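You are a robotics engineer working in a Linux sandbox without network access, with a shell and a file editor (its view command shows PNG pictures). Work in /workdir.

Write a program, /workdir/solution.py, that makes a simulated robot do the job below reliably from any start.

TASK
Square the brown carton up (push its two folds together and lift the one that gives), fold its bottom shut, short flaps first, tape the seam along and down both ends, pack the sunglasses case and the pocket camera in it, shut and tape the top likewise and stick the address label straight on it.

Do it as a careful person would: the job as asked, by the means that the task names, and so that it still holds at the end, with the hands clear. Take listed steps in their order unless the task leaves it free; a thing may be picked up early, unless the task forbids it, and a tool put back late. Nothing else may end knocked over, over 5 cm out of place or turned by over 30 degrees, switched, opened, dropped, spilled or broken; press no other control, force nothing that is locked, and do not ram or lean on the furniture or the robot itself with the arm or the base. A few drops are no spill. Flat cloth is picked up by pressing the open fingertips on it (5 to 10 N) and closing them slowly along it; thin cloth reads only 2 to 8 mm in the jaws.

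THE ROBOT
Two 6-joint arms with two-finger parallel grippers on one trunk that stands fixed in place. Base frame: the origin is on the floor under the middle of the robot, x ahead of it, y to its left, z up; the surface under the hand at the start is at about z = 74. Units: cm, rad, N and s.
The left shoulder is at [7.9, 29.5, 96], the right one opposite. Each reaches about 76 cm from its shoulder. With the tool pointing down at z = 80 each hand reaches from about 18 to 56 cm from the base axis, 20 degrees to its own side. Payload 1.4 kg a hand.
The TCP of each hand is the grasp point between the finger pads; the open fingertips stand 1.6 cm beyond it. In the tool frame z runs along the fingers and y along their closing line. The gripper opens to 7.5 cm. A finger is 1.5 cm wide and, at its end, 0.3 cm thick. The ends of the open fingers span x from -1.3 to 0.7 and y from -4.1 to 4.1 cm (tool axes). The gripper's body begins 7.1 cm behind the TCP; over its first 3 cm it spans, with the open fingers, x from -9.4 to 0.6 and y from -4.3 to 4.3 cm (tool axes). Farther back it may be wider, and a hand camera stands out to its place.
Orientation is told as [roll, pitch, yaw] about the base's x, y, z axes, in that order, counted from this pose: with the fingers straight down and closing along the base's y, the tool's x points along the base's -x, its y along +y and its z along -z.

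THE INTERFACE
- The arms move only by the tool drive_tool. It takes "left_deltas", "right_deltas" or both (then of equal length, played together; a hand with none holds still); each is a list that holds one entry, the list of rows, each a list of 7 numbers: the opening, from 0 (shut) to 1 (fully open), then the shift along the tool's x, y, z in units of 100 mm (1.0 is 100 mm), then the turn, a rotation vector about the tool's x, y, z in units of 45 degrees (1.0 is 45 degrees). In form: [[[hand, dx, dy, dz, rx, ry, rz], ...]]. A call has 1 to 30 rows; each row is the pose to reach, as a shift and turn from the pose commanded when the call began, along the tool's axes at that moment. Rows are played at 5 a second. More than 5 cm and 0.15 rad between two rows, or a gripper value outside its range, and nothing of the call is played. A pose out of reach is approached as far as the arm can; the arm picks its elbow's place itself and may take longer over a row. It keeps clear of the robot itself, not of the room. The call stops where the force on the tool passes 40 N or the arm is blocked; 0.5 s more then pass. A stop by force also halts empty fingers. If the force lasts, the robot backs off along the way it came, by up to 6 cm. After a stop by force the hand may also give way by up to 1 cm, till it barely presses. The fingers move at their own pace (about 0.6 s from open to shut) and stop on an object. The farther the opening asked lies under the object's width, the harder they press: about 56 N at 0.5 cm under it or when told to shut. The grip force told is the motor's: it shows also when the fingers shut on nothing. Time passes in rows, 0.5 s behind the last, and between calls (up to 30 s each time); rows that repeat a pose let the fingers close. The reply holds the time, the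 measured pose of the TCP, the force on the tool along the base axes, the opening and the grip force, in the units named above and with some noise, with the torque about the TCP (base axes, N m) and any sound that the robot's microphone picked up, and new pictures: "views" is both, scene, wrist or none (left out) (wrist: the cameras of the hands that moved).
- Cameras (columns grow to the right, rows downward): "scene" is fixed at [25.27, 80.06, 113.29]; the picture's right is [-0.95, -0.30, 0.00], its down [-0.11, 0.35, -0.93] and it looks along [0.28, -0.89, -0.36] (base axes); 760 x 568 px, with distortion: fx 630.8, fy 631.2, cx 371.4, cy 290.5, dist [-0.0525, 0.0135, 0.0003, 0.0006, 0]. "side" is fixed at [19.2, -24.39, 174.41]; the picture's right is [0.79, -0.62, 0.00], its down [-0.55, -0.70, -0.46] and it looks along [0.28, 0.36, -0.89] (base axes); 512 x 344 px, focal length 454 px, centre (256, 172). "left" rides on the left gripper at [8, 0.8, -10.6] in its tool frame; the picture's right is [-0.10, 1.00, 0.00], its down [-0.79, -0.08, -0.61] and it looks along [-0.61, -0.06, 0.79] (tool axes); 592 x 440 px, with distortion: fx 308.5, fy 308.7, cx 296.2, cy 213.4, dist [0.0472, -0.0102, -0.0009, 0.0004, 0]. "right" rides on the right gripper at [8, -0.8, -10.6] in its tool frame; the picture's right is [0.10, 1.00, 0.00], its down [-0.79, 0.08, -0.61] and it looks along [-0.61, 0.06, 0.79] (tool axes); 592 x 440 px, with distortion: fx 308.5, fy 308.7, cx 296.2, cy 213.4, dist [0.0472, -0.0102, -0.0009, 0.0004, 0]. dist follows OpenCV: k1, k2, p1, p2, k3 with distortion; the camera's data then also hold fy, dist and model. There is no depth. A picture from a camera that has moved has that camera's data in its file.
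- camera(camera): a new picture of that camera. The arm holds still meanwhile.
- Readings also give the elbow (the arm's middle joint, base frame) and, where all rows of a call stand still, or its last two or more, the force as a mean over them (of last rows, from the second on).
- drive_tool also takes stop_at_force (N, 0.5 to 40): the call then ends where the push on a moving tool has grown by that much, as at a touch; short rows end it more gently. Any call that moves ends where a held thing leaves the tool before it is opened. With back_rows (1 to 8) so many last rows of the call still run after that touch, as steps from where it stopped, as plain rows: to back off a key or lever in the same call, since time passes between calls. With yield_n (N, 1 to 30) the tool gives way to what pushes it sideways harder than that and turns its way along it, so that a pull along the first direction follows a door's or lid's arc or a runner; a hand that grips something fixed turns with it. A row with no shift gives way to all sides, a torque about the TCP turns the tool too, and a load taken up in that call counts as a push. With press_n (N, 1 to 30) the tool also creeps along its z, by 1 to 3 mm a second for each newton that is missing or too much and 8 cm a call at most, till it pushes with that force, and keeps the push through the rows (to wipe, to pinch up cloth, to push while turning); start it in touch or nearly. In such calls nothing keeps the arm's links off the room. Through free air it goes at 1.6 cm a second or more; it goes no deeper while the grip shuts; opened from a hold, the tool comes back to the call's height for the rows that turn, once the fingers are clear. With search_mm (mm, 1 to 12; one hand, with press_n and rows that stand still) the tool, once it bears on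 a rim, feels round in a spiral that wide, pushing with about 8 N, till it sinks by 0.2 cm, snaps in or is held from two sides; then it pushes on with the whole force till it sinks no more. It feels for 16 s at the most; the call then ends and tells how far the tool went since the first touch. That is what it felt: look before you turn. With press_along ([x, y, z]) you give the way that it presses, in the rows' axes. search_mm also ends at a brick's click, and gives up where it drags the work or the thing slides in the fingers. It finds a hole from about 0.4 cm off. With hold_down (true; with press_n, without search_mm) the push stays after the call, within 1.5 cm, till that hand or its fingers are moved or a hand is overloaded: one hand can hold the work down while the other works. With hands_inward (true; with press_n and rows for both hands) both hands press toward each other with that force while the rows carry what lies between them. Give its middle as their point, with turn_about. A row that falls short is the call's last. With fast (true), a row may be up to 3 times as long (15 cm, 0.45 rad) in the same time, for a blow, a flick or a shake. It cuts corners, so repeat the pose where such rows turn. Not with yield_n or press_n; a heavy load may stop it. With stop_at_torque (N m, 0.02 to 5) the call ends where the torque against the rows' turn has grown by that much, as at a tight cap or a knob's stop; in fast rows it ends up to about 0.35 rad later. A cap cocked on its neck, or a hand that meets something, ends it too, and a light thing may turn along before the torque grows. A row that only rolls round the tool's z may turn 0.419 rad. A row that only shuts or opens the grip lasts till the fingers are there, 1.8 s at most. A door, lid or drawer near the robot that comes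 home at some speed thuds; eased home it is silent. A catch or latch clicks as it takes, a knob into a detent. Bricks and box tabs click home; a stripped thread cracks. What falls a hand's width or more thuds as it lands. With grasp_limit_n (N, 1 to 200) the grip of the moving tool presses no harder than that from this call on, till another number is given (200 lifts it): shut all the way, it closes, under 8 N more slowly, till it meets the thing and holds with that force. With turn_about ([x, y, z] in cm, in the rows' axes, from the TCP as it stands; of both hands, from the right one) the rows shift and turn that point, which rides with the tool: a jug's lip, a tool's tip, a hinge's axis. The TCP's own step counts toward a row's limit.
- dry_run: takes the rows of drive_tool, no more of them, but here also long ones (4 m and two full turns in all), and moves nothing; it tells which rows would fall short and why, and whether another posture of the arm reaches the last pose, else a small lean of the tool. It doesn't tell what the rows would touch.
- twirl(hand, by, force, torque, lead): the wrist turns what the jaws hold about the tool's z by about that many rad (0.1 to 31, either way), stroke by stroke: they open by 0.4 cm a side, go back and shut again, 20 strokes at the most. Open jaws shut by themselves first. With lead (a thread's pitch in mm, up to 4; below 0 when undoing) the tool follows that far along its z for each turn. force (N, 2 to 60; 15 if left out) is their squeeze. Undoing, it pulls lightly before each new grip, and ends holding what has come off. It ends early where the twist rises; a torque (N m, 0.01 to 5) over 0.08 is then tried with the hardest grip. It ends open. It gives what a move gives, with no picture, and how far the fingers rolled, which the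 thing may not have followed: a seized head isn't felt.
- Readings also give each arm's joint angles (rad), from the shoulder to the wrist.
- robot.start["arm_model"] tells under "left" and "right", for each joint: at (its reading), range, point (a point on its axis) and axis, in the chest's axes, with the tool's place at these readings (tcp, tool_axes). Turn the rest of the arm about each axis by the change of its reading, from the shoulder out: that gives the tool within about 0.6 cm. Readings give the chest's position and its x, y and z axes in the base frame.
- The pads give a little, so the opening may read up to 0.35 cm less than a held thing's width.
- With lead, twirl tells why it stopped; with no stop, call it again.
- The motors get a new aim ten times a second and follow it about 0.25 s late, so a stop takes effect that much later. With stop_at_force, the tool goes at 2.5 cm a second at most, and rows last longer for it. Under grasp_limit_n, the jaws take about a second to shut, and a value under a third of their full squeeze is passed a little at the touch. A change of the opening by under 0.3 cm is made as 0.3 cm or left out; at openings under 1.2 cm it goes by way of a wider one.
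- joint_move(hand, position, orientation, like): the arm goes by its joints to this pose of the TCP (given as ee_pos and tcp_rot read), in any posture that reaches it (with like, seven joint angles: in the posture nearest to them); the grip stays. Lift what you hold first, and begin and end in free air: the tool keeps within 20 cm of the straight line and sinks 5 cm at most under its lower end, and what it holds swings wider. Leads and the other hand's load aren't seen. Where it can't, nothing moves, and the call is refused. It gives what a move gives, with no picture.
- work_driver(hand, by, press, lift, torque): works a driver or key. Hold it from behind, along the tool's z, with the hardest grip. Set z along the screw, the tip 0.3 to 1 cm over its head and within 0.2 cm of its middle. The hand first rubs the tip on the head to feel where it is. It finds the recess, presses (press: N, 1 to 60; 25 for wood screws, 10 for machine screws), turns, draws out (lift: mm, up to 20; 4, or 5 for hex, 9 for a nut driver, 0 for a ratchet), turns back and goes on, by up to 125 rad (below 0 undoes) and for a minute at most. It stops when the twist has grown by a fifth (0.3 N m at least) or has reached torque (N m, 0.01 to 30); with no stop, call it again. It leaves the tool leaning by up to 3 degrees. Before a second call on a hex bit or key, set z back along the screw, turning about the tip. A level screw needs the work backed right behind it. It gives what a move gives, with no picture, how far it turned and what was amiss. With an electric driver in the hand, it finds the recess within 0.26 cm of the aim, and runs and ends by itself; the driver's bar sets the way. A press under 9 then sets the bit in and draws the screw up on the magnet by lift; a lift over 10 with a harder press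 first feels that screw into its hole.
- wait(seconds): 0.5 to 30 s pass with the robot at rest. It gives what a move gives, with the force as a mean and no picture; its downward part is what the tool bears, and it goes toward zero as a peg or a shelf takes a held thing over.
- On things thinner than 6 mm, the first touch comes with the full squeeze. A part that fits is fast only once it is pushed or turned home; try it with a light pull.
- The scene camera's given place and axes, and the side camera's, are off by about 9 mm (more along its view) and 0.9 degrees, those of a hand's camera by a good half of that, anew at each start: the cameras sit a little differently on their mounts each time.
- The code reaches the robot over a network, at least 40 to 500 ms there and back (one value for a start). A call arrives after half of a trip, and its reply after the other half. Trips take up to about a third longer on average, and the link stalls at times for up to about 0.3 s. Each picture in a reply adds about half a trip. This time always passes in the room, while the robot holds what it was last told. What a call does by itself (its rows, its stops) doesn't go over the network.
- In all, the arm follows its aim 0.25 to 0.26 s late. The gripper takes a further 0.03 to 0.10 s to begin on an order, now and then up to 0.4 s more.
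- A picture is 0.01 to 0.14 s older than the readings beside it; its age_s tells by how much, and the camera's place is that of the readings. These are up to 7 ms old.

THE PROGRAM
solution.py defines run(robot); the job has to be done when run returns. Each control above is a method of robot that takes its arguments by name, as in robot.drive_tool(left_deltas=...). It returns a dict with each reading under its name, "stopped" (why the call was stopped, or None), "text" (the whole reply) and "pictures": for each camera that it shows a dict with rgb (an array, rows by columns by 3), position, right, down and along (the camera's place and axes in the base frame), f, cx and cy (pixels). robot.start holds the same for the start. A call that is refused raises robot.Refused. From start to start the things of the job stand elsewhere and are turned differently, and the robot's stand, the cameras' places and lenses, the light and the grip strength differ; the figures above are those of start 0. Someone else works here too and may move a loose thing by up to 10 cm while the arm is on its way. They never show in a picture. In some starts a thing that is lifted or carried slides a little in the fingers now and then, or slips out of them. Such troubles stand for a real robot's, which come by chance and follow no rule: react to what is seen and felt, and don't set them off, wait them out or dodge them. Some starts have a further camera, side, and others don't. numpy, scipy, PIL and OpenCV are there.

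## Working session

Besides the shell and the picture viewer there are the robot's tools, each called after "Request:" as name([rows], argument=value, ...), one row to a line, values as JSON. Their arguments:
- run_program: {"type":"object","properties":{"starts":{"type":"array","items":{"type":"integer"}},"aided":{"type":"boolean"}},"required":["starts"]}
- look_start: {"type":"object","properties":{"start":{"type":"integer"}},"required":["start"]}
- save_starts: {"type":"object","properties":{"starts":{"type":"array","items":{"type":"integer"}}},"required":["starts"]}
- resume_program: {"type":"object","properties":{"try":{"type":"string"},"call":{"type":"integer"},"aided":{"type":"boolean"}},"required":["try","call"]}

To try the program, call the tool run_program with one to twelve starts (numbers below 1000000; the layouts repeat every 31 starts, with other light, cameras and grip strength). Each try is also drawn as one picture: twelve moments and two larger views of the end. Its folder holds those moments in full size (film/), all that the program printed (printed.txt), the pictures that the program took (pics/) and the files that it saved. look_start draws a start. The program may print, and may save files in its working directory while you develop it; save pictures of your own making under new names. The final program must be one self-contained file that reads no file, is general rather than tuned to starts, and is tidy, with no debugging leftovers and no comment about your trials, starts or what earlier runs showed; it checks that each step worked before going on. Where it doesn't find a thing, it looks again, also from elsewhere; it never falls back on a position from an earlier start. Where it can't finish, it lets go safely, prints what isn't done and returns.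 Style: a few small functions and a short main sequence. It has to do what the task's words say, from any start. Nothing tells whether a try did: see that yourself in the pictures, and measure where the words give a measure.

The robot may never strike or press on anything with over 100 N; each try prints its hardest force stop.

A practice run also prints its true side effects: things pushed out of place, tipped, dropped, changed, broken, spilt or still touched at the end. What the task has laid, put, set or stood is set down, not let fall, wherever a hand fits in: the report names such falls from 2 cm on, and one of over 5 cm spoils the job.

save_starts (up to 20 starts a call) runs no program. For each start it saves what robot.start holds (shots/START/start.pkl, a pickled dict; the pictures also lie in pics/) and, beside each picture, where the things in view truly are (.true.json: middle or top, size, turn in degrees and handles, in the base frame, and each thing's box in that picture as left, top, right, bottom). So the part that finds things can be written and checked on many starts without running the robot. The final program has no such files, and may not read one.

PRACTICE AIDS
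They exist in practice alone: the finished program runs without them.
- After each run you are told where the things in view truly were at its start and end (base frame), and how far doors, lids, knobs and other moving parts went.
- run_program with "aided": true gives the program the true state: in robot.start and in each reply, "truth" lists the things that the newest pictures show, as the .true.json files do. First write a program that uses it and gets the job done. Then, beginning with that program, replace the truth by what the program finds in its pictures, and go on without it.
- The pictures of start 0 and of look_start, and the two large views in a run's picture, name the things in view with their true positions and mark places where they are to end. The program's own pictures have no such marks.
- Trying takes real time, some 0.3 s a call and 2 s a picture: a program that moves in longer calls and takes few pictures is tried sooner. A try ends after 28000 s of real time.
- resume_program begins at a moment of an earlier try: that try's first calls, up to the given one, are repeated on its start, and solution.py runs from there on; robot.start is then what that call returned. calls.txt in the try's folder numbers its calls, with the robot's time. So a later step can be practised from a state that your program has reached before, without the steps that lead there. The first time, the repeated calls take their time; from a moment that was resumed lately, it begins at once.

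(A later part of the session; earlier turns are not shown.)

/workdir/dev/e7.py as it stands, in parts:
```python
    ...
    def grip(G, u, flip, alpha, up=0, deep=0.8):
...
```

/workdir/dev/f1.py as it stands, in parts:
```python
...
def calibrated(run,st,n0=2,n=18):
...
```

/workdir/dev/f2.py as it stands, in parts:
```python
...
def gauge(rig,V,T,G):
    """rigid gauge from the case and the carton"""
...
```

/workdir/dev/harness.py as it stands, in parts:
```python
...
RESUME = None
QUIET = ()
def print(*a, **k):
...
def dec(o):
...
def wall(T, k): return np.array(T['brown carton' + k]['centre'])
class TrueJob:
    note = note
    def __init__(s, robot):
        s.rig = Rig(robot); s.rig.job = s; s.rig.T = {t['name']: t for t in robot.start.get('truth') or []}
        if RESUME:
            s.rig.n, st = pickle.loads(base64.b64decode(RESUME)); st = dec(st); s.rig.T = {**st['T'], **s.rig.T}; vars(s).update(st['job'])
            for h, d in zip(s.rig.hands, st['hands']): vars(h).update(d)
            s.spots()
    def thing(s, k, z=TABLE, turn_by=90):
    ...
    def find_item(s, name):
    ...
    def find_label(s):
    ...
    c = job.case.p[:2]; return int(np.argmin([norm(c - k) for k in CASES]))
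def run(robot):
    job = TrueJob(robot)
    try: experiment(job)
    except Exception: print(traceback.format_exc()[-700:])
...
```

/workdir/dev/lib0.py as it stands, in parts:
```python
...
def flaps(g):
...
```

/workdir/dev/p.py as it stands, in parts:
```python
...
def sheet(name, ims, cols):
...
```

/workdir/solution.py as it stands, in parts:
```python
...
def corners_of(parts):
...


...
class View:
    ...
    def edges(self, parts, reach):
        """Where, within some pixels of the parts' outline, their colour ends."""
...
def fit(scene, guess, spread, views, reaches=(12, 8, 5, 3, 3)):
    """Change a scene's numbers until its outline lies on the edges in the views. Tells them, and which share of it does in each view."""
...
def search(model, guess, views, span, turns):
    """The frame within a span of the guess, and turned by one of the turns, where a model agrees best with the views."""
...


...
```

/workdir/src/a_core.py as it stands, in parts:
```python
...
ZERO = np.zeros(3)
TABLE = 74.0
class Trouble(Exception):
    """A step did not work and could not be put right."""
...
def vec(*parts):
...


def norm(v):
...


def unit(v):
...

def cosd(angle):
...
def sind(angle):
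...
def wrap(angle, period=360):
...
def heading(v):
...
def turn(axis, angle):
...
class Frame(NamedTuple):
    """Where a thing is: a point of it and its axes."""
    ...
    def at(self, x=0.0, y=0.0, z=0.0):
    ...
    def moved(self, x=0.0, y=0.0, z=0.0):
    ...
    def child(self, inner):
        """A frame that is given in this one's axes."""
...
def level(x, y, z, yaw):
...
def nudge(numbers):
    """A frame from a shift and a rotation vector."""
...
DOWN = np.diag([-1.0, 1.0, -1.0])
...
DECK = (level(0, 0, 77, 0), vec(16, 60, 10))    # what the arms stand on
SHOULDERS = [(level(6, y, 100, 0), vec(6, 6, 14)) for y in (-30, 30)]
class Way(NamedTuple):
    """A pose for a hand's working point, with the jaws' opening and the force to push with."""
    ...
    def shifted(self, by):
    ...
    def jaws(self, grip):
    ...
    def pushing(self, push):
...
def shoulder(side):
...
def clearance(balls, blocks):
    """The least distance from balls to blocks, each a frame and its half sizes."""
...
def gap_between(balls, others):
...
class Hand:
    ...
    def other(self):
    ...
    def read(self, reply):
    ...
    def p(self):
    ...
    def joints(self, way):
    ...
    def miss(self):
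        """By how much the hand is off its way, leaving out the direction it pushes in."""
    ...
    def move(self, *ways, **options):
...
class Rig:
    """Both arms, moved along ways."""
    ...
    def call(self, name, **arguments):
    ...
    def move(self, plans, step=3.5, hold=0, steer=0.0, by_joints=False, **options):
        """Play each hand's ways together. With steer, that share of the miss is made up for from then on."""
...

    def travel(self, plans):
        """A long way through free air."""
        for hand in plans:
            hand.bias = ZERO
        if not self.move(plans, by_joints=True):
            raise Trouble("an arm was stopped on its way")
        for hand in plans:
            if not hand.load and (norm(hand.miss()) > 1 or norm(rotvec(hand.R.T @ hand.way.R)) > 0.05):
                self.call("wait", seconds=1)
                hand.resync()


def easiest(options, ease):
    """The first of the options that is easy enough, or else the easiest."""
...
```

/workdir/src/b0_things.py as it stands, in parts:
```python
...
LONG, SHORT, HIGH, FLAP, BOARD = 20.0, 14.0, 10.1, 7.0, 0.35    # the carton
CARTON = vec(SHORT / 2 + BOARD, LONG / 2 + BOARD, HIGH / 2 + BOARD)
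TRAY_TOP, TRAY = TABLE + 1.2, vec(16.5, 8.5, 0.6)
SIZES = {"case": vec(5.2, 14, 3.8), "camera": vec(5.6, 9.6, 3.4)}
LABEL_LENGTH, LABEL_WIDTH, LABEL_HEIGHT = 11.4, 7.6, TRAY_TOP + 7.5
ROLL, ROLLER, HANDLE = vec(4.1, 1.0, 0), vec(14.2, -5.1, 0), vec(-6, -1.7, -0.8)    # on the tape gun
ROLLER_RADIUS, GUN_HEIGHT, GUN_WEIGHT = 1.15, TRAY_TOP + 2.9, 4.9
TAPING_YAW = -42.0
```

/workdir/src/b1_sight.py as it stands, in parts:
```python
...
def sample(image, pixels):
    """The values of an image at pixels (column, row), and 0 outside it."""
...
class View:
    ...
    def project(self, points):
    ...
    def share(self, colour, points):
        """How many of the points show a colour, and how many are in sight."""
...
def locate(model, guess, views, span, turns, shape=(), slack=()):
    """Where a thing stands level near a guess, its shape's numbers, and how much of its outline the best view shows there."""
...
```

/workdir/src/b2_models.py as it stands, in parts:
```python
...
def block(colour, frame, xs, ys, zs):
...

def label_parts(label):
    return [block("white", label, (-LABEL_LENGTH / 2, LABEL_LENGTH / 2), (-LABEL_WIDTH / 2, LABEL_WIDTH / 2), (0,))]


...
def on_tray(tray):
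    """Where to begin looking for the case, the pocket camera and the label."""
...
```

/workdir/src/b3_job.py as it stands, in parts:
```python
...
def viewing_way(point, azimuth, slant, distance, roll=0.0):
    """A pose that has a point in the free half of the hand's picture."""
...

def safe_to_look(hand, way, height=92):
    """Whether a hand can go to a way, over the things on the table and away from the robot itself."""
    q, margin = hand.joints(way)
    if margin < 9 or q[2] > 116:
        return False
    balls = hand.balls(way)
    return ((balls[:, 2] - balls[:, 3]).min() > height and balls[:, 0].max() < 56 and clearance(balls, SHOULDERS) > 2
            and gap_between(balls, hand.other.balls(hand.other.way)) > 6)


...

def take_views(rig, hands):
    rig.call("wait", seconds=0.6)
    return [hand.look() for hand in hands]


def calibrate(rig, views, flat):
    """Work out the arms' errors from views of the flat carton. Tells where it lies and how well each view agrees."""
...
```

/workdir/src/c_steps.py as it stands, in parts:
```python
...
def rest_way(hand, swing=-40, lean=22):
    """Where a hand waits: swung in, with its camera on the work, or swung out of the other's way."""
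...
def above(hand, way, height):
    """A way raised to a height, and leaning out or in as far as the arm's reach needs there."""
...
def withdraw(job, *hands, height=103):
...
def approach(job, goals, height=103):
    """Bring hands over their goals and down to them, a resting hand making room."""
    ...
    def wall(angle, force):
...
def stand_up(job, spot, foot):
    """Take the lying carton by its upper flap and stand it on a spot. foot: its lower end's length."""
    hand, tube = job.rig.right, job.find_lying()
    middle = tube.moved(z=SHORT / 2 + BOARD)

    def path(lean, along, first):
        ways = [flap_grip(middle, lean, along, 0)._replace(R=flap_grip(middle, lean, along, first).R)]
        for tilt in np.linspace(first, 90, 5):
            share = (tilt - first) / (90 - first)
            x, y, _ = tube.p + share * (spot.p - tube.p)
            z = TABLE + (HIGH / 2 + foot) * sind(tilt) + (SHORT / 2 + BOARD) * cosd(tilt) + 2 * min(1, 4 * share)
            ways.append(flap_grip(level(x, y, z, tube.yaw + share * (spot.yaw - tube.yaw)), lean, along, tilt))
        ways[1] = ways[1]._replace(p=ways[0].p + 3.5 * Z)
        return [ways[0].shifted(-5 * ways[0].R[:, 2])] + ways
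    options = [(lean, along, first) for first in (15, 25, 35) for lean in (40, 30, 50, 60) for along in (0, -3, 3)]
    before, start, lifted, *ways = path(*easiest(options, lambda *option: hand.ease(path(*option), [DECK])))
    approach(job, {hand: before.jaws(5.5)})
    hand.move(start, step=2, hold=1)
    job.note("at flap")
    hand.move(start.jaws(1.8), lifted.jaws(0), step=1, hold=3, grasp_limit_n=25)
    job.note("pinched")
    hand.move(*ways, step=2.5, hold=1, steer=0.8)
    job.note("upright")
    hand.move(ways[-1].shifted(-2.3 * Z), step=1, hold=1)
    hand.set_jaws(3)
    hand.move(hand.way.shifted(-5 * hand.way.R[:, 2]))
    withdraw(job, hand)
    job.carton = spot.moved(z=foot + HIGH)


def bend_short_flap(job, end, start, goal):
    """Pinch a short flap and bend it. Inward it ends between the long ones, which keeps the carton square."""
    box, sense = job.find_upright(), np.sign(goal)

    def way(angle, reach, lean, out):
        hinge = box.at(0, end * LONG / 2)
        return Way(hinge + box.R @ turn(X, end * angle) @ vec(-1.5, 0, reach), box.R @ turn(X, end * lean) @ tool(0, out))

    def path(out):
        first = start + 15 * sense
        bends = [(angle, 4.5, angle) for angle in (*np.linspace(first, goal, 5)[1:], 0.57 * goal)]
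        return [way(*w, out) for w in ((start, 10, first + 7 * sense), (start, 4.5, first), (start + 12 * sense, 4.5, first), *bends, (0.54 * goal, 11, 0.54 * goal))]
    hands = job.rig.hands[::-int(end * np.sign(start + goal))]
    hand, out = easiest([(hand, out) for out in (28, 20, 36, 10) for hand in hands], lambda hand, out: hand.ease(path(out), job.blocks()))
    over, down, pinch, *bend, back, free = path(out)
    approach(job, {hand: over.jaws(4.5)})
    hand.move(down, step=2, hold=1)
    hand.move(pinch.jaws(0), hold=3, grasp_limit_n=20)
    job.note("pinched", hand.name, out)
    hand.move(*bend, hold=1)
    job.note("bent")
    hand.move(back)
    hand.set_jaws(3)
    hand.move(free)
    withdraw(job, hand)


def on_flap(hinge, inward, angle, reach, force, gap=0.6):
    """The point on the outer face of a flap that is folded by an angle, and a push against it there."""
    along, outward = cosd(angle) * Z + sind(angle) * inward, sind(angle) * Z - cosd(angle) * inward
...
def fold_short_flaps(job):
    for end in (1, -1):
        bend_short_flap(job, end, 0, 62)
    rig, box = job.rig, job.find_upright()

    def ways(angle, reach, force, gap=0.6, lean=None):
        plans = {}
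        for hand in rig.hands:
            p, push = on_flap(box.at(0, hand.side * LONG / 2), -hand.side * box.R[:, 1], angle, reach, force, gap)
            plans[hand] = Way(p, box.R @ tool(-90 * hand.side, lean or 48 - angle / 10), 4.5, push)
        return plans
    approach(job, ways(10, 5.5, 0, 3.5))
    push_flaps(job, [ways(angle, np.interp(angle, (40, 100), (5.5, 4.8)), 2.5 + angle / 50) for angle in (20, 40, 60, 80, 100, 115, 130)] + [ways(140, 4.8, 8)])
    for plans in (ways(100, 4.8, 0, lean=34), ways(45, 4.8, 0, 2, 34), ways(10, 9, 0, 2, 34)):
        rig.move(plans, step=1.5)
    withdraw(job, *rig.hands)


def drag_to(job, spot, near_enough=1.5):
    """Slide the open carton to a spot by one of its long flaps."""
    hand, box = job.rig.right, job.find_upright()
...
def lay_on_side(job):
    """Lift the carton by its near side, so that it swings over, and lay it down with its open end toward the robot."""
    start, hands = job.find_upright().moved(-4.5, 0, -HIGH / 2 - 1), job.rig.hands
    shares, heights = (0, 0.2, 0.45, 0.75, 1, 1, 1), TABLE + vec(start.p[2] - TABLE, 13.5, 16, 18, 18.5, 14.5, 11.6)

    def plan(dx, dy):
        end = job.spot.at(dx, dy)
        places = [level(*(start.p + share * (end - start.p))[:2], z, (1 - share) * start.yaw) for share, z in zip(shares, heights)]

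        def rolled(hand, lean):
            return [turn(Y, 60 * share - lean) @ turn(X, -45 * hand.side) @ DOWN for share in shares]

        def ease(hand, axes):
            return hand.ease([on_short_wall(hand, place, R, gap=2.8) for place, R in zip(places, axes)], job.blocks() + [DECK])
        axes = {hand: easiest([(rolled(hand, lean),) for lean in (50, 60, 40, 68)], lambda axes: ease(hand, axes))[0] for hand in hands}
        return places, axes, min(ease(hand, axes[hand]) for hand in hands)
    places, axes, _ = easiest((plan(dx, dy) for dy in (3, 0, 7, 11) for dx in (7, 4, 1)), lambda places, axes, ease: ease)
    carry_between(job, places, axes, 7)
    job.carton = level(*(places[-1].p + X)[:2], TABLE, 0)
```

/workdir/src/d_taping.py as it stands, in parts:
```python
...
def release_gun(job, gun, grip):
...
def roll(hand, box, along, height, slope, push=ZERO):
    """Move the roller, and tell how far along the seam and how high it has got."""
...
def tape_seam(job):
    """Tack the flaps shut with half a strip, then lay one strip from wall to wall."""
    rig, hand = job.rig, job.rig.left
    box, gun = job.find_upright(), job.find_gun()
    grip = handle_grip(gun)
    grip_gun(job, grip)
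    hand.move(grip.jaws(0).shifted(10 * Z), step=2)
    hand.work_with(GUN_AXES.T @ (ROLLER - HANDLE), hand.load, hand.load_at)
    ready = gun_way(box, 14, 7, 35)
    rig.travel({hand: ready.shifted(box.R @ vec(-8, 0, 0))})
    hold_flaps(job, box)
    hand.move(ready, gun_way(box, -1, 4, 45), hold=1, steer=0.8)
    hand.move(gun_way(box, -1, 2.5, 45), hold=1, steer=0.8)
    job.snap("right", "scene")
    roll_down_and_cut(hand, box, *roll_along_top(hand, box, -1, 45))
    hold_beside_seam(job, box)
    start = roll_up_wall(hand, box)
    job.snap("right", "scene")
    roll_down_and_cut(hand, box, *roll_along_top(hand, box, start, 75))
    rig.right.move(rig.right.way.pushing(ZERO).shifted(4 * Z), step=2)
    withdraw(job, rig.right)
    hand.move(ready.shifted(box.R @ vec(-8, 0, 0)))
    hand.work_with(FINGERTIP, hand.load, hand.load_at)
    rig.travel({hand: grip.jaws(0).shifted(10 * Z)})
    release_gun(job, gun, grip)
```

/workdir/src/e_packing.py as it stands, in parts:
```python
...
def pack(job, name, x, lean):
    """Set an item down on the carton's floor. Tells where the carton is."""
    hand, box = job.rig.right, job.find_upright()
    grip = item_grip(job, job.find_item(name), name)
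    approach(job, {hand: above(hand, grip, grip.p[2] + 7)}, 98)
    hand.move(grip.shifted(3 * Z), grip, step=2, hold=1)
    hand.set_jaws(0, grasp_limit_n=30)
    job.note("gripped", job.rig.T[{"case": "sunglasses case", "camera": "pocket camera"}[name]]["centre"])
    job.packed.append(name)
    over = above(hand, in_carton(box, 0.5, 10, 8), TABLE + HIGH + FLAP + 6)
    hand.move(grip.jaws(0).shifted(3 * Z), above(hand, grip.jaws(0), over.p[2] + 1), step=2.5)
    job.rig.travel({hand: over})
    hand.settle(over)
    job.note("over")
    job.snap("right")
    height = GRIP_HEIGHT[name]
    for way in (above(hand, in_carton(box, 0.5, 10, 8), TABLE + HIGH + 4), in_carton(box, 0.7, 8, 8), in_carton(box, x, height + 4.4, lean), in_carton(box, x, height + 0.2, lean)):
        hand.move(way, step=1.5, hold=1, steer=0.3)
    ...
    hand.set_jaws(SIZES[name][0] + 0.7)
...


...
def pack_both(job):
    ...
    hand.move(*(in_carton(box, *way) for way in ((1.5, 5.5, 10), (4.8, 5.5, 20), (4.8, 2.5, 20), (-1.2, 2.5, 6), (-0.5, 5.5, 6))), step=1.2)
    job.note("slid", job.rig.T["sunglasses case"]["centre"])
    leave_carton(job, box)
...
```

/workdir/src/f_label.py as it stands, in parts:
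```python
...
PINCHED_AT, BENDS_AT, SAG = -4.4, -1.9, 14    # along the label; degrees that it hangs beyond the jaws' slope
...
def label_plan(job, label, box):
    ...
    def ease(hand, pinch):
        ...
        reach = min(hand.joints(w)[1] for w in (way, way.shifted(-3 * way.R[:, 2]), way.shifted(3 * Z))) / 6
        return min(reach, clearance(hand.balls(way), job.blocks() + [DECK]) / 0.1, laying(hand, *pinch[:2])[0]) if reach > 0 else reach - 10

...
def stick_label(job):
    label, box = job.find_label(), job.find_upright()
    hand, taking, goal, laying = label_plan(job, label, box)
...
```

```bash
cd /workdir/dev && cat > f7.py <<'E'
from f1 import *
ED=[29.3, 24, 22, 24, 29.3, 26, 28, 30, 35, 28, 34.3, 29.3, 28.3, 30, 29.3, 24, 27, 29, 29.5, 22, 26, 29.8, 18, 30.5, 23, 23, 24, 26, 26, 17.5, 30]
ims=[]
for rn,st,n0,n in [('060',s,2,18) for s in (0,8,10,14,29)]+[('059',15,8,52),('059',26,8,52)]:
    rig,V,T,G=calibrated(f'/workdir/runs/{rn}_start{st}',st,n0,n); xs=np.arange(12,42,.5)
    P=np.array([[ (x,y,74) for y in np.arange(-15,40,.5)] for x in xs])
    tot=np.array([sum(v.share('white',row) for v in V) for row in P]); pr=tot[:,0]/(tot[:,1]+20)
    rise=pr[3:]-pr[:-3]; print(st,ED[st],G.p[0].round(1),xs[rise.argmax()]+.75,(pr[::2]*9.9).astype(int),int(tot[:,1].min()))
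    px=np.array([[ (x,y,74) for y in np.arange(45,-20,-.25)] for x in np.arange(45,10,-.25)]); acc=[]
    for v in V:
        q=v.project(px); w=sample(v.clear,q)>.9; acc.append(np.where(w[...,None],np.stack([sample(v.rgb[...,k],q) for k in range(3)],-1),np.nan))
    ims.append(np.uint8(np.nan_to_num(np.nanmedian(acc,0))))
sheet('/workdir/tmp/m.png',ims,4)
E
python3 f7.py 2>&1 | grep -v -i warn
```

```text
  ims.append(np.uint8(np.nan_to_num(np.nanmedian(acc,0))))
0 29.3 -0.1 28.75 [0 0 0 0 0 0 0 0 0 0 0 0 0 0 0 0 0 6 9 9 9 9 8 5 3 2 3 3 3 2] 325
8 35 1.3 35.25 [0 0 0 0 0 0 0 0 0 0 0 0 0 0 0 0 0 0 0 0 0 0 0 1 8 7 6 5 4 4] 321
10 34.3 -0.3 33.75 [0 0 0 0 0 0 0 0 0 0 0 0 0 0 0 0 0 0 0 0 0 0 8 9 9 9 9 9 8 7] 226
14 29.3 -0.3 28.75 [0 0 0 0 0 0 0 0 0 0 0 0 0 0 0 0 0 8 9 9 8 8 8 8 8 8 7 4 1 1] 252
29 17.5 -0.2 18.75 [0 0 0 0 0 0 0 5 8 8 8 7 7 6 6 5 5 4 4 4 3 3 3 2 2 2 1 1 1 1] 378
15 24 0.2 24.25 [0 0 0 0 0 0 0 0 0 0 0 0 1 9 9 9 9 7 4 1 1 0 0 0 0 0 0 0 0 0] 1173
26 24 0.3 19.75 [0 0 0 0 0 0 0 0 7 7 7 7 7 7 7 6 4 2 1 1 1 1 1 1 1 0 0 0 0 0] 1544
```

View /workdir/tmp/m.png

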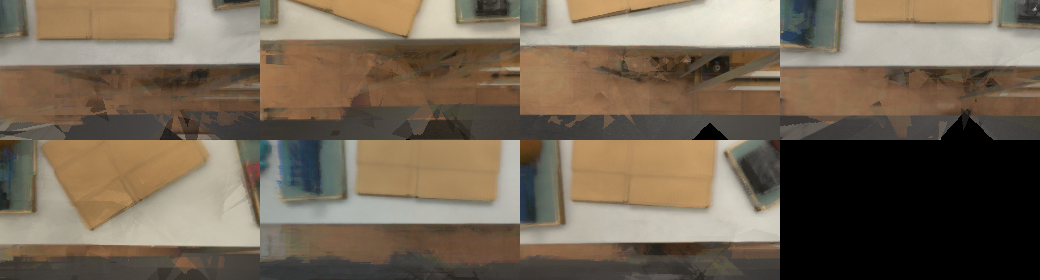

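```bash
cd /workdir && python3 - <<'E'
p='src/b3_job.py'; s=open(p).read()
a=s.index('def safe_to_look'); b=s.index('def take_views')
s=s[:a]+'''def safe_to_look(job, hand, way):
    """Whether a hand can go to a way, well over the things on the table and away from the robot itself."""
    q, margin = hand.joints(way)
    if margin < 9 or q[2] > 116:
        return False
    balls = hand.balls(way)
    return ((balls[:, 2] - balls[:, 3]).min() > 92 and balls[:, 0].max() < 56 and clearance(balls, SHOULDERS) > 2
            and clearance(balls, job.carton_space()) > 2 and gap_between(balls, hand.other.balls(rest_way(hand.other, 15))) > 6)


def varied_viewpoints(job, hand, point, count):
    """Poses to see a point from that differ as much as they can in every joint, in the order of the wrist's roll."""
    options = itertools.product(range(-180, 180, 20), (20, 35, 50, 62), (36, 46), (-90, -45, 0, 45, 90))
    ways = [way for way in (viewing_way(point, *option) for option in options) if safe_to_look(job, hand, way)]
    angles = np.array([hand.joints(way)[0] for way in ways])
    scaled, chosen = angles / angles.std(0), [0]
    while len(chosen) < count:
        chosen.append(np.linalg.norm(scaled[:, None] - scaled[chosen], axis=2).min(1).argmax())
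    return [ways[k] for k in sorted(chosen, key=lambda k: angles[k, 5])]


def viewpoints(job, hands, point):
    """Hands and poses to see a point from: the handiest first, then others well away from those."""
    options = itertools.product(range(-90, 91, 15), (20, 32, 44, 56), (36, 44, 52), (0, -45, 45))
    used = []
    for (aside, *more), hand in itertools.product(sorted(options, key=lambda option: abs(option - vec(0, 30, 36, 0)) @ (1, 2, 3, 0.7)), hands):
        way = viewing_way(point, heading(point - shoulder(hand.side)) + aside, *more)
        if all(norm(way.p - p) > 12 for p in used) and safe_to_look(job, hand, way):
            used.append(way.p)
            yield hand, way


def view_from(job, hand, way):
    job.rig.travel({hand: way, hand.other: rest_way(hand.other, 15)}, must_arrive=False)
    return take_views(job.rig, [hand])


'''+s[b:]
s+='''


def table_edge(views):
    """How far ahead of the robot the pale table begins."""
    xs = np.arange(14, 42, 0.5)
    rows = [np.linspace((x, -15, TABLE), (x, 40, TABLE), 100) for x in xs]
    pale, in_sight = np.transpose([sum(view.share("white", row) for view in views) for row in rows])
    shares = pale / (in_sight + 20)
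    return xs[(shares[3:] - shares[:-3]).argmax()] + 0.75


class Job:
    """The robot, and what it knows of the things on the table."""

    def __init__(self, robot):
        self.rig = Rig(robot)
        self.carton = self.gun = self.gun_home = self.tray = self.feeder = self.leaflet = self.edge = self.spot = self.tape_spot = None
        self.loose = {}    # what still lies on the tray
        self.flaps = np.zeros(4)    # how far the left, right, far and near flap are folded in

    def carton_space(self):
        """A block that holds the carton and its flaps, once it is no longer flat."""
        if self.carton is None:
            return []
        top = self.carton.p[2] + (FLAP * cosd(self.flaps.min()) if self.carton.p[2] > TABLE else SHORT + 1)
        return [(level(*self.carton.p[:2], TABLE, self.carton.yaw), vec(13, 13, top - TABLE))]

    def blocks(self, but=None):
        """What the hands have to keep clear of."""
        blocks = [(self.tray, TRAY), (self.leaflet, vec(5, 26, 15)),
                  (self.feeder.moved(2.9, 0, -3.8), vec(5.4, 5.9, 3.75)), (self.feeder.moved(-2.85, 0, -0.15), vec(0.35, 4.8, 0.1))]
        blocks += [(frame, SIZES[name] / 2) for name, frame in self.loose.items() if name != but]
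        if self.gun:
            blocks += [(Frame(self.gun.at(*ROLL), turn(Z, angle)), vec(4.9, 2.7, 2.9)) for angle in (0, 60, 120)]
            blocks += [(self.gun.moved(-9.3, -1.7), vec(6, 1.1, 1.7)), (self.gun.moved(11, -3.5), vec(4.3, 2.8, 2.9))]
        return blocks

    def is_free(self, spot, from_edge, from_tray):
        """Whether the carton can stand on a spot."""
        points = [(*spot.at(x, y, TRAY[2]), 0) for x in np.linspace(-CARTON[0], CARTON[0], 7) for y in np.linspace(-CARTON[1], CARTON[1], 9)]
        return spot.p[0] >= self.edge + from_edge and clearance(np.array(points), [(self.tray, TRAY)]) > from_tray

    def free_spot(self, x, yaw):
        """The place nearest to the robot's middle where the carton can stand."""
        return easiest([(level(x, y, TABLE, yaw),) for y in np.arange(0, 20, 0.5)], lambda spot: self.is_free(spot, 0, 2.5))[0]

    def find(self, what, model, guess, hands, span=11, turns=range(-30, 31, 6), shape=(), slack=()):
        """Look for a thing, from one place after another. Two hands look first from where they rest."""
        places = itertools.islice(viewpoints(self, hands, guess.p), 6)
        rounds = itertools.chain([take_views(self.rig, hands)] if len(hands) > 1 else [], (view_from(self, *place) for place in places))
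        for views in itertools.accumulate(rounds):
            frame, numbers, share = locate(model, guess, views[-3:], span, turns, shape, slack)
            self.seen(what, frame, numbers, share, views[-3:], model)
            if share > 0.6:
                self.rig.travel({hand: rest_way(hand) for hand in self.rig.hands})
                return frame, numbers
        raise Trouble(f"the {what} was not found")

    def find_flat(self):
        self.flat = self.find("flat carton", flat_parts, self.flat, self.rig.hands)[0]
        return self.flat

    def find_carton(self, model, foot):
        self.carton, shape = self.find("carton", lambda frame, *shape: model(frame, foot, *shape), self.carton, self.rig.hands,
                                       shape=(0, *self.flaps), slack=(4, 6, 6, 6, 6))
        return self.carton

    def find_lying(self, foot):
        return self.find_carton(lying_parts, foot)

    def find_upright(self):
        return self.find_carton(carton_parts, self.carton.p[2] - TABLE - HIGH)

    def find_gun(self):
        self.gun = self.find("tape gun", gun_parts, self.gun, [self.rig.left])[0]
        return self.gun

    def find_loose(self, name):
        model = {"case": case_parts, "camera": camera_parts, "label": feeder_parts}[name]
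        self.loose[name] = self.find(name, model, self.loose[name], [self.rig.right])[0]
        return self.loose[name]

    def find_hanging_label(self, hand, guess):
        def label(numbers):
            return guess.moved(BENDS_AT).child(nudge(numbers)).moved(-BENDS_AT)
        views = take_views(self.rig, [hand])
        numbers, shares = fit(lambda numbers: label_parts(label(numbers), BENDS_AT), np.zeros(6), (0.6, 0.6, 0.4, 8, 8, 8), views, (20, 14, 8, 5, 3))
        self.seen("hanging", label(numbers), numbers, shares[0], views, lambda frame, *_: label_parts(frame, BENDS_AT))
        return label(numbers)


def get_to_know_arms(job):
    """Find the flat carton and use it to work out the arms' errors. Tells the views that were taken of it."""
    rig = job.rig
    rig.travel({hand: above(hand, hand.way, 103) for hand in rig.hands})
    for swing in (-40, -25, -55):
        rig.travel({hand: rest_way(hand, swing) for hand in rig.hands})
        flat = search(flat_parts, level(45, 20, TABLE, 0), take_views(rig, rig.hands), 18, range(-40, 41, 5))
        views = [view for hand in rig.hands for way in varied_viewpoints(job, hand, flat.at(0, -SHORT / 2), 9) for view in view_from(job, hand, way)]
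        job.flat, shares = calibrate(rig, views, flat)
        job.note("calibrated", (shares * 100).round(), *(hand.errors for hand in rig.hands))
        if np.median(shares) > 0.6:
            return views
    raise Trouble("the flat carton was not found")


def survey(job):
    job.edge = table_edge(get_to_know_arms(job))
    job.gun = job.gun_home = job.find("tape gun", gun_parts, level(45, 41, GUN_HEIGHT, 0), [job.rig.left], 16)[0]
    job.tray = job.find("tray", tray_parts, level(48, -23, TABLE + TRAY[2], 0), [job.rig.right], 20, range(0, 360, 10))[0]
    job.loose = on_tray(job.tray)
    job.feeder = job.loose["label"]
    job.leaflet = level(max(60, job.flat.p[0] + 15) + 5, job.flat.p[1] - SHORT / 2, TABLE, 0)
    job.spot, job.tape_spot = job.free_spot(max(36, job.edge + 8.5), 0), job.free_spot(max(38.5, job.edge + 10.5), TAPING_YAW)
'''
s=s.replace("self.carton = self.gun = self.gun_home","self.flat = self.carton = self.gun = self.gun_home")
open(p,'w').write(s)

p='src/b2_models.py'; s=open(p).read()
s=s.replace('''def label_parts(label):
    return [block("white", label, (-LABEL_LENGTH / 2, LABEL_LENGTH / 2)''','''def label_parts(label, start=-LABEL_LENGTH / 2):
    return [block("white", label, (start, LABEL_LENGTH / 2)''')
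open(p,'w').write(s)
p='src/b0_things.py'; s=open(p).read()
s=s.replace('''SIZES = {"case": vec(5.2, 14, 3.8), "camera": vec(5.6, 9.6, 3.4)}
LABEL_LENGTH, LABEL_WIDTH, LABEL_HEIGHT = 11.4, 7.6, TRAY_TOP + 7.5
''','''LABEL_LENGTH, LABEL_WIDTH, LABEL_HEIGHT = 11.4, 7.6, TRAY_TOP + 7.5
SIZES = {"case": vec(5.2, 14, 3.8), "camera": vec(5.6, 9.6, 3.4), "label": vec(LABEL_LENGTH, LABEL_WIDTH, 0.2)}
''')
open(p,'w').write(s)
p='src/a_core.py'; s=open(p).read()
s=s.replace('''    def travel(self, plans):
        """A long way through free air."""
        for hand in plans:
            hand.bias = ZERO
        if not self.move(plans, by_joints=True):
''','''    def travel(self, plans, must_arrive=True):
        """A long way through free air."""
        if all(norm(way.p - hand.way.p) + norm(way.R - hand.way.R) < 0.01 and way.grip == hand.way.grip for hand, way in plans.items()):
            return
        for hand in plans:
            hand.bias = ZERO
        if not self.move(plans, by_joints=True) and must_arrive:
''')
open(p,'w').write(s)

p='src/c_steps.py'; s=open(p).read()
s=s.replace('job.rig.right, job.find_lying()','job.rig.right, job.find_lying(foot)')
s=s.replace('''    job.carton = spot.moved(z=foot + HIGH)
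''','''    job.carton = spot.moved(z=foot + HIGH)
''')
s=s.replace('''    hand.move(free)
    withdraw(job, hand)


def on_flap''','''    hand.move(free)
    withdraw(job, hand)
    job.flaps[int(end < 0)] = 0.45 * goal


def on_flap''')
s=s.replace('''        rig.move(plans, step=1.5)
    withdraw(job, *rig.hands)


def drag_to''','''        rig.move(plans, step=1.5)
    withdraw(job, *rig.hands)
    job.flaps[:2] = 86


def drag_to''')
s=s.replace('''    withdraw(job, *rig.hands)



def on_short_wall''','''    withdraw(job, *rig.hands)
    job.flaps[2:] = 53


def on_short_wall''')
s=s.replace('''    job.carton = level(*(places[-1].p + X)[:2], TABLE, 0)''','''    job.carton, job.flaps = level(*(places[-1].p + X)[:2], TABLE, 0), np.zeros(4)''')
open(p,'w').write(s)
p='src/d_taping.py'; s=open(p).read()
s=s.replace('''    rig.travel({hand: grip.jaws(0).shifted(10 * Z)})
    release_gun(job, gun, grip)''','''    rig.travel({hand: grip.jaws(0).shifted(10 * Z)})
    job.flaps[:] = 90
    release_gun(job, gun, grip)''')
open(p,'w').write(s)
p='src/e_packing.py'; s=open(p).read()
s=s.replace('job.find_item(name)','job.find_loose(name)').replace('job.packed.append(name)','del job.loose[name]')
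s=s.replace('job.rig.T[{"case": "sunglasses case", "camera": "pocket camera"}[name]]["centre"]','job.where(name)').replace('job.rig.T["sunglasses case"]["centre"]','job.where("case")')
open(p,'w').write(s)
p='src/f_label.py'; s=open(p).read()
s=s.replace('job.find_label()','job.find_loose("label")').replace('job.blocks() + [DECK]) / 0.1','job.blocks("label") + [DECK]) / 0.1')
open(p,'w').write(s)

p='dev/harness.py'; s=open(p).read()
a=s.index('class TrueJob'); b=s.index('EDGES = ')
old=s[a:b]; open('dev/oldharness.py','w').write(s)
s=s[:a]+'''NAMES = {'case': 'sunglasses case', 'camera': 'pocket camera', 'label': 'address label', 'tape gun': 'blue tape gun'}
def true_frame(T, what):
    if what in NAMES: t = T[NAMES[what]]; return level(*t['centre'], t['yaw'] + 90 * (what != 'tape gun'))
    if what == 'tray': return true_frame(T, 'case').moved(4.5)
    if what == 'flat carton': t = T['brown carton']; return level(*t['centre'], t['yaw'] + 90)
    if abs(wall(T, '')[2] - wall(T, ' back wall')[2]) > 7: return level(*(wall(T, '') + wall(T, ' back wall')) / 2, wrap(T['brown carton']['yaw'] + 90, 180))
    a, b = wall(T, ' left wall'), wall(T, ' right wall'); return level(*(a + b) / 2, wrap(heading(a - b) - 90, 180))
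class TrueJob(Job):
    note = note
    def __init__(s, robot):
        Job.__init__(s, robot); s.rig.job = s; s.rig.T = {t['name']: t for t in robot.start.get('truth') or []}; s.gauge = ZERO; s.done = 0
        if RESUME:
            s.rig.n, st = pickle.loads(base64.b64decode(RESUME)); st = dec(st); s.rig.T = {**st['T'], **s.rig.T}; vars(s).update(st['job'])
            for h, d in zip(s.rig.hands, st['hands']): vars(h).update(d)
    def seen(s, what, frame, numbers, share, views, model):
        try:
            t = true_frame(s.rig.T, what)
            if what == 'flat carton' and not s.gauge.any(): s.gauge = frame.p - t.p
            err = f'err{(frame.p - t.p - s.gauge)[:2]}{wrap(frame.yaw - t.yaw, 180):.0f}'
        except KeyError: err = ''
        if 'seen' not in QUIET or share < 0.6: print(f'[{s.rig.n}] seen', what, frame.p[:2], round(frame.yaw), np.round(numbers) if len(numbers) else '', f'q{share * 100:.0f}', err)
        ims = []
        for v in views:
            P = model(frame, *numbers); E = v.edges(P, 3); im = v.rgb.copy()
            for p, w in zip(v.project(E.mix @ corners_of(P)), E.weight): cv2.circle(im, tuple(np.int32(np.clip(p, -999, 999) * 16).tolist()), 22, (0, 255, 0) if w > 0 else (255, 0, 0), -1, cv2.LINE_AA, 4)
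            ims.append(im)
        cv2.imwrite(f'seen_{s.rig.n:03}.jpg', np.hstack(ims)[:, :, ::-1])
    def where(s, name): return s.rig.T.get(NAMES[name], {}).get('centre', '')
    def lab(s):
        t = s.rig.T.get('address label'); return f"{t['centre']} y{t['yaw']} t{t['tilt']} {t.get('foot_top_z')}" if t else ''
    def snap(s, *names):
        for c in names: s.rig.call('camera', camera=c)
'''+s[s.index('def run(robot)'):s.index('CASES = ')]
open(p,'w').write(s)
E
cat > dev/x2.py <<'E'
def trial(job, lc, rc, x=-1):
    rig, left, right = job.rig, job.rig.left, job.rig.right
    flat = job.flat; across = flat.R[:, 1]
    def way(hand, lean, out, yaw):
        return Way(flat.at(x, LONG / 2 if hand.side > 0 else -LONG / 2 - SHORT), flat.R @ turn(Z, yaw * hand.side) @ turn(Y, -out) @ turn(X, -hand.side * lean) @ DOWN, 0)
    ways = {left: way(left, *lc), right: way(right, *rc[:3])}; height = rc[3]
    beside = {hand: way.shifted(1.1 * hand.side * across) for hand, way in ways.items()}
    approach(job, {hand: way.shifted(2.5 * Z) for hand, way in beside.items()}, 92)
    rig.move({hand: way.shifted(-0.9 * Z) for hand, way in beside.items()}, step=1, hold=2)
    zs = left.p[2] - 74, right.p[2] - 74
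    ways = {hand: way.shifted((hand.p[2] - TABLE) * Z) for hand, way in ways.items()}
    for ahead in (-0.9, -0.3, 0.3):
        rig.move({left: ways[left].shifted(-ahead * across).pushing(-2 * across - 4 * Z), right: ways[right].shifted(ahead * across + height * Z).pushing(across)}, step=0.4, hold=1)
        right.bias = right.bias + 0.9 * right.miss()
    low, fold = ways[left]._replace(p=left.p), ways[right]._replace(p=right.p)
    def push(angle, newtons):
        top = fold.shifted(flat.R @ vec(0, 13.3 - 13.3 * cosd(angle), 13.3 * max(0, sind(angle) - 0.035)))
        line = newtons * unit(top.p - low.p)
        rig.move({left: low.pushing(line * (1, 1, 0) - 4 * Z), right: top.pushing(-line)}, step=0.7, hold=1)
        return norm(left.p - right.p)
    span = s0 = push(0, 7); out = [f'h{right.p[2] - 74 - zs[1]:.2f}']
    for F in (8, 14, 20, 26):
        if span < 31: out.append('slip'); break
        span = push(12, F); out.append(f"{rig.T['brown carton left wall']['now']:.0f}/{rig.T['brown carton']['tilt']}")
        if rig.T['brown carton left wall']['now'] > 5: break
    print(lc, rc, *zs, *out, s0, span)
    push(4, 3)
    rig.move({hand: hand.way.pushing(ZERO).shifted(3 * Z + 0.5 * hand.side * across) for hand in rig.hands})
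    withdraw(job, left, right); job.find_flat()
def experiment(job):
    if not RESUME: survey(job)
    job.find_flat(); job.note('==', job.edge, job.spot.p, job.tape_spot.p)
    global QUIET; QUIET = ('seen',)
    for rc in ((0, 15, 0, 0.3), (6, 15, 0, 0.3), (12, 15, 0, 0.3), (19, 15, 0, 0.5), (19, 15, 0, 0.7)):
        trial(job, (19, 10, 0), rc)
E
dev/mk x2.py && python3 -m py_compile solution.py && echo built
```

```text
built
```

Request:
run_program(starts=[0,3], aided=true)

```text
start 0: the program ran to its end; ended at 254 s after 156 calls; force stops 0; side effects: none; picture: runs/061_start0/film.png
truly, at the start (base frame, cm): brown carton middle [47.4, 25.4, 74.2], turned -90.0 degrees; sunglasses case middle [64.2, -14.2, 77.1], turned 96.0 degrees; brown carton inside top [42.9, 25.4, 81.3], turned -90.0 degrees; pocket camera middle [72.4, -13.2, 76.9], turned 96.0 degrees; address label middle [52.5, -15.5, 82.7], turned 96.0 degrees; brown carton front bottom flap middle [38.7, 25.4, 74.2], turned to 0.0 degrees (shut 90.0, open 0.0); brown carton left bottom flap middle [39.1, 28.5, 74.8], turned to 0.0 degrees (shut 90.0, open 0.0); brown carton back bottom flap middle [38.7, 11.5, 75.1], turned to 0.0 degrees (shut 90.0, open 0.0); brown carton left wall middle [47.4, 28.4, 74.8], turned to 2.0 degrees (shut 90.0, open 0.0); brown carton back wall middle [47.4, 11.4, 75.1], turned to 178.0 degrees (shut 90.0, open 0.0); brown carton left top flap middle [55.6, 28.4, 74.8], turned to 0.0 degrees (shut 90.0, open 0.0); brown carton front top flap middle [56.0, 25.4, 74.2], turned to 0.0 degrees (shut 90.0, open 0.0); brown carton back top flap middle [56.0, 11.4, 75.1], turned to 0.0 degrees (shut 90.0, open 0.0); brown carton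 right top flap middle [55.6, 8.4, 74.4], turned to -0.0 degrees (shut 90.0, open 0.0); blue tape gun middle [51.2, 46.6, 78.1], turned 6.0 degrees; tape gun board middle [51.9, 46.6, 74.6], turned -84.0 degrees
truly, at the end (base frame, cm): brown carton middle [45.8, 24.3, 74.2], turned -87.0 degrees; sunglasses case middle [64.2, -14.2, 77.1], turned 96.0 degrees; brown carton inside top [41.4, 24.1, 81.3], turned -87.0 degrees; pocket camera middle [72.4, -13.2, 76.9], turned 96.0 degrees; address label middle [52.5, -15.5, 82.7], turned 96.0 degrees; brown carton back bottom flap middle [37.9, 9.9, 75.0], turned to 0.1 degrees (shut 90.0, open 0.0); brown carton front bottom flap middle [37.2, 23.9, 74.2], turned to 0.0 degrees (shut 90.0, open 0.0); brown carton left bottom flap middle [37.4, 26.9, 74.8], turned to 0.0 degrees (shut 90.0, open 0.0); brown carton right bottom flap middle [38.5, 6.9, 74.4], turned to -0.1 degrees (shut 90.0, open 0.0); label feeder middle [49.9, -15.8, 78.9], turned 96.0 degrees; brown carton back wall middle [46.6, 10.4, 75.1], turned to 178.0 degrees (shut 90.0, open 0.0); brown carton left wall middle [45.6, 27.3, 74.8], turned to 2.0 degrees (shut 90.0, open 0.0); brown carton right wall middle [46.7, 7.3, 74.4], turned to 2.0 degrees (shut 90.0, open 0.0)
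truly, parts that move: brown carton front bottom flap turns from 90 (shut) to 0 (open) degrees: 0 at the start, 0 to 0 on the way, 0 at the end; brown carton left bottom flap turns from 90 (shut) to 0 (open) degrees: 0 at the start, 0 to 0 on the way, 0 at the end; brown carton back bottom flap turns from 90 (shut) to 0 (open) degrees: 0 at the start, 0 to 0.1 on the way, 0.1 at the end; brown carton left wall turns from 90 (shut) to 0 (open) degrees: 2 at the start, 2 to 7 on the way, 2 at the end; brown carton back wall turns from 90 (shut) to 0 (open) degrees: 178 at the start, 173 to 178 on the way, 178 at the end; brown carton left top flap turns from 90 (shut) to 0 (open) degrees: 0 at the start, 0 to 0 on the way, 0 at the end; brown carton front top flap turns from 90 (shut) to 0 (open) degrees: 0 at the start, 0 to 0 on the way, 0 at the end; brown carton back top flap turns from 90 (shut) to 0 (open) degrees: 0 at the start, 0 to 0 on the way, 0 at the end

start 3: the program ran to its end; ended at 261 s after 154 calls; force stops 0; side effects: none; picture: runs/061_start3/film.png
truly, at the start (base frame, cm): brown carton middle [42.8, 20.1, 74.2], turned -99.0 degrees; sunglasses case middle [43.6, -20.8, 77.1], turned -95.0 degrees; brown carton inside top [38.4, 20.8, 81.3], turned -99.0 degrees; pocket camera middle [35.3, -20.1, 76.9], turned -95.0 degrees; address label middle [55.3, -21.7, 82.7], turned -95.0 degrees; brown carton back bottom flap middle [32.2, 7.6, 75.1], turned to 0.0 degrees (shut 90.0, open 0.0); brown carton front bottom flap middle [34.3, 21.4, 74.2], turned to 0.0 degrees (shut 90.0, open 0.0); brown carton left bottom flap middle [35.1, 24.3, 74.8], turned to 0.0 degrees (shut 90.0, open 0.0); brown carton back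 wall middle [40.7, 6.3, 75.1], turned to 178.0 degrees (shut 90.0, open 0.0); brown carton left wall middle [43.3, 23.1, 74.8], turned to 2.0 degrees (shut 90.0, open 0.0); brown carton back top flap middle [49.2, 5.0, 75.1], turned to 0.0 degrees (shut 90.0, open 0.0); brown carton front top flap middle [51.3, 18.8, 74.2], turned to 0.0 degrees (shut 90.0, open 0.0); brown carton left top flap middle [51.4, 21.8, 74.8], turned to 0.0 degrees (shut 90.0, open 0.0); brown carton right top flap middle [48.4, 2.0, 74.4], turned to -0.0 degrees (shut 90.0, open 0.0); blue tape gun middle [45.5, 41.0, 78.1], turned 0.0 degrees; tape gun board middle [46.2, 41.0, 74.6], turned -90.0 degrees
truly, at the end (base frame, cm): brown carton middle [41.3, 15.5, 74.2], turned -93.0 degrees; sunglasses case middle [43.6, -20.8, 77.1], turned -95.0 degrees; brown carton inside top [36.8, 15.7, 81.3], turned -93.0 degrees; pocket camera middle [35.3, -20.1, 76.9], turned -95.0 degrees; address label middle [55.3, -21.7, 82.7], turned -95.0 degrees; brown carton left bottom flap middle [33.2, 18.9, 74.8], turned to 0.0 degrees (shut 90.0, open 0.0); brown carton front bottom flap middle [32.7, 16.0, 74.2], turned to 0.0 degrees (shut 90.0, open 0.0); brown carton back bottom flap middle [31.9, 2.0, 75.1], turned to 0.0 degrees (shut 90.0, open 0.0); brown carton left wall middle [41.5, 18.5, 74.8], turned to 2.0 degrees (shut 90.0, open 0.0); brown carton right bottom flap middle [32.1, -1.0, 74.4], turned to -0.0 degrees (shut 90.0, open 0.0); brown carton back wall middle [40.5, 1.5, 75.1], turned to 178.0 degrees (shut 90.0, open 0.0); brown carton right wall middle [40.3, -1.5, 74.4], turned to 2.0 degrees (shut 90.0, open 0.0); lost property board middle [48.1, -21.2, 74.6], turned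 -95.0 degrees; brown carton left top flap middle [49.7, 18.0, 74.8], turned to 0.0 degrees (shut 90.0, open 0.0); brown carton front top flap middle [49.9, 15.0, 74.2], turned to 0.1 degrees (shut 90.0, open 0.0)
truly, parts that move: brown carton back bottom flap turns from 90 (shut) to 0 (open) degrees: 0 at the start, 0 to 0 on the way, 0 at the end; brown carton front bottom flap turns from 90 (shut) to 0 (open) degrees: 0 at the start, 0 to 0 on the way, 0 at the end; brown carton left bottom flap turns from 90 (shut) to 0 (open) degrees: 0 at the start, 0 to 0 on the way, 0 at the end; brown carton back wall turns from 90 (shut) to 0 (open) degrees: 178 at the start, 171 to 178 on the way, 178 at the end; brown carton left wall turns from 90 (shut) to 0 (open) degrees: 2 at the start, 2 to 9 on the way, 2 at the end; brown carton back top flap turns from 90 (shut) to 0 (open) degrees: 0 at the start, 0 to 0 on the way, 0 at the end; brown carton front top flap turns from 90 (shut) to 0 (open) degrees: 0 at the start, 0 to 0.1 on the way, 0.1 at the end; brown carton left top flap turns from 90 (shut) to 0 (open) degrees: 0 at the start, 0 to 0 on the way, 0 at the end
```

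```bash
cd /workdir && cat > dev/o <<'E'
#!/bin/bash
# o [width] [run prefix] [grep pattern]
n=${2:-$(ls /workdir/runs | tail -1 | cut -c1-3)}
for d in /workdir/runs/$n*; do echo "# $(basename $d)"; grep -E "${3:-.}" $d/out.txt | sed 's/ bbf=90//; s/ fbf=90//; s/ lbf=90//; s/ rbf=90//; s/ lw=90//' | cut -c1-${1:-220}; done
E
dev/o
```

```text
# 061_start0
[59] calibrated [100. 70. 92. 85. 95. 71. 90. 48. 68. 85. 100. 100. 86. 96. 84. 99. 79. 97.] [-0.2 -0.2 0.2 -0.3 1.3 2.6 -0.2 0.1 0.1 -0.4 0.2 -0.6 -0.3 -0. 0. ] [-0. 0.1 0.3 0.9 -0.2 -3. 0.2 -0.1 -0.1 -0.1 -0.5 0.4 0. 0
[62] seen tape gun [51. 47.2] 7 q70 err[-0.2 0.6]1
[66] seen tray [59.4 -14.6] -173 q64 err[-0.3 0.1]1
[70] seen flat carton [47. 25.5] 0 q89 err[0. 0.]0
[70] == 29.25 [37.8 5.5 74. ] [39.8 4.5 74. ] C[47.4,25.4,74.2]y-90t0 lw=2
(19, 10, 0) (0, 15, 0, 0.3) 0.2 -0.08 h0.39 2/2 2/2 2/2 2/2 33.81 32.31
(19, 10, 0) (6, 15, 0, 0.3) 0.21 -0.09 h0.52 2/1 2/2 2/2 7/0 33.68 32.25
(19, 10, 0) (12, 15, 0, 0.3) 0.19 -0.08 h0.33 2/2 2/2 2/2 2/2 33.67 32.32
(19, 10, 0) (19, 15, 0, 0.5) 1.33 -0.09 h0.47 2/2 2/3 2/3 2/3 33.69 32.36
(19, 10, 0) (19, 15, 0, 0.7) 0.2 -0.06 h2.63 slip 27.33 27.33
# 061_start3
[59] calibrated [68. 98. 54. 85. 56. 94. 94. 77. 91. 66. 72. 74. 80. 78. 85. 100. 71. 100.] [0.6 -0. -0.3 0.5 1.1 2.7 0.9 -0.1 0.1 0.1 -0. -0.6 -0.3 0. -0. ] [0.4 0.3 -0.2 -5.3 -1.6 -2.3 -0.9 0.1 0.1 0. -0.1 0.5 -0.2 -0.
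[62] seen tape gun [46.2 41.5] 0 q63 err[0.7 0.5]-0
[66] seen tray [49.4 -21.2] -4 q75 err[1.3 0. ]1
[70] seen flat carton [43.8 20. ] -8 q100 err[0. 0.]1
[70] == 24.75 [36. 1.5 74. ] [38.5 3.5 74. ] C[42.8,20.1,74.2]y-99t0 lw=2
(19, 10, 0) (0, 15, 0, 0.3) 0.3 -0.11 h0.37 2/2 2/2 2/2 2/2 33.89 32.49
(19, 10, 0) (6, 15, 0, 0.3) 0.28 -0.1 h0.46 2/2 2/2 2/2 8/0 33.78 32.27
(19, 10, 0) (12, 15, 0, 0.3) 0.3 -0.1 h0.35 2/3 2/3 2/3 9/0 33.76 32.32
(19, 10, 0) (19, 15, 0, 0.5) 0.3 -0.05 h0.86 2/0 slip 33.76 26.69
(19, 10, 0) (19, 15, 0, 0.7) 0.3 -0.08 h0.98 2/0 slip 33.86 27.65
```

```bash
cd /workdir && cat > dev/x2.py <<'E'
def trial(job, lc, rc, x=-1):
    rig, left, right = job.rig, job.rig.left, job.rig.right
    t = true_frame(rig.T, 'flat carton'); flat = level(*(t.p + job.gauge)[:2], TABLE, t.yaw); across = flat.R[:, 1]
    def way(hand, lean, out, w, h):
        return Way(flat.at(x, LONG / 2 + w / 2 if hand.side > 0 else -LONG / 2 - SHORT - w / 2, w / 2 * sind(lean)), flat.R @ turn(Y, -out) @ turn(X, -hand.side * lean) @ DOWN, w)
    ways = {left: way(left, *lc), right: way(right, *rc)}; height = rc[3]
    beside = {hand: way.shifted(1.0 * hand.side * across) for hand, way in ways.items()}
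    if left.p[2] > 95: approach(job, {hand: way.shifted(2.5 * Z) for hand, way in beside.items()}, 92)
    else: rig.move({hand: way.shifted(2.5 * Z) for hand, way in beside.items()}, hold=2, steer=0.8)
    rig.move({hand: way.shifted(-0.9 * Z) for hand, way in beside.items()}, step=1, hold=2)
    zs = left.p[2] - 74, right.p[2] - 74
    ways = {hand: way._replace(p=vec(*way.p[:2], hand.p[2])) for hand, way in ways.items()}
    for ahead in (-0.7, -0.2, 0.3):
        rig.move({left: ways[left].shifted(-ahead * across).pushing(-2 * across - 4 * Z), right: ways[right].shifted(ahead * across + height * Z).pushing(across - 3 * (height == 0) * Z)}, step=0.4, hold=1)
        if height: right.bias = right.bias + 0.9 * right.miss()
    low, fold = ways[left]._replace(p=left.p), ways[right]._replace(p=right.p)
    def push(angle, newtons):
        top = fold.shifted(flat.R @ vec(0, 13.3 - 13.3 * cosd(angle), 13.3 * max(0, sind(angle) - 0.035)))
        line = newtons * unit(top.p - low.p)
        rig.move({left: low.pushing(line * (1, 1, 0) - 4 * Z), right: top.pushing(-line)}, step=0.7, hold=1)
        return norm(left.p - right.p) - (lc[2] + rc[2]) / 2
    span = s0 = push(0, 7); h = right.p[2] - 74 - zs[1]; out = 'LOCK'
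    for F in (14, 18, 22, 26, 30):
        span = push(10, F)
        if span < 31: out = f'slip{F}'; break
        if rig.T['brown carton left wall']['now'] > 4.5: out = f"{F}:{rig.T['brown carton left wall']['now']:.0f}"; break
    push(3, 3)
    rig.move({hand: hand.way.pushing(ZERO).shifted(3 * Z + 0.5 * hand.side * across) for hand in rig.hands})
    return f'{out}(h{h:.1f})' + ('!' if max(zs) > 0.9 else '')
def experiment(job):
    RC = ((2, 10, 0, 0.3), (7, 10, 0, 0.3), (19, 10, 0, 0.55), (19, 10, 1.2, 0), (19, 10, 1.8, 0))
    print(RC)
    for lc in ((19, 10, 0, 0), (19, 10, 0.5, 0), (19, 10, 0.9, 0), (7, 10, 0, 0), (28, 10, 0, 0)):
        print(lc, *[trial(job, lc, rc) for rc in RC], job.rig.T['brown carton']['centre'])
E
dev/mk x2.py 061_start3 70 && python3 -m py_compile solution.py && echo built
```

```text
built
```

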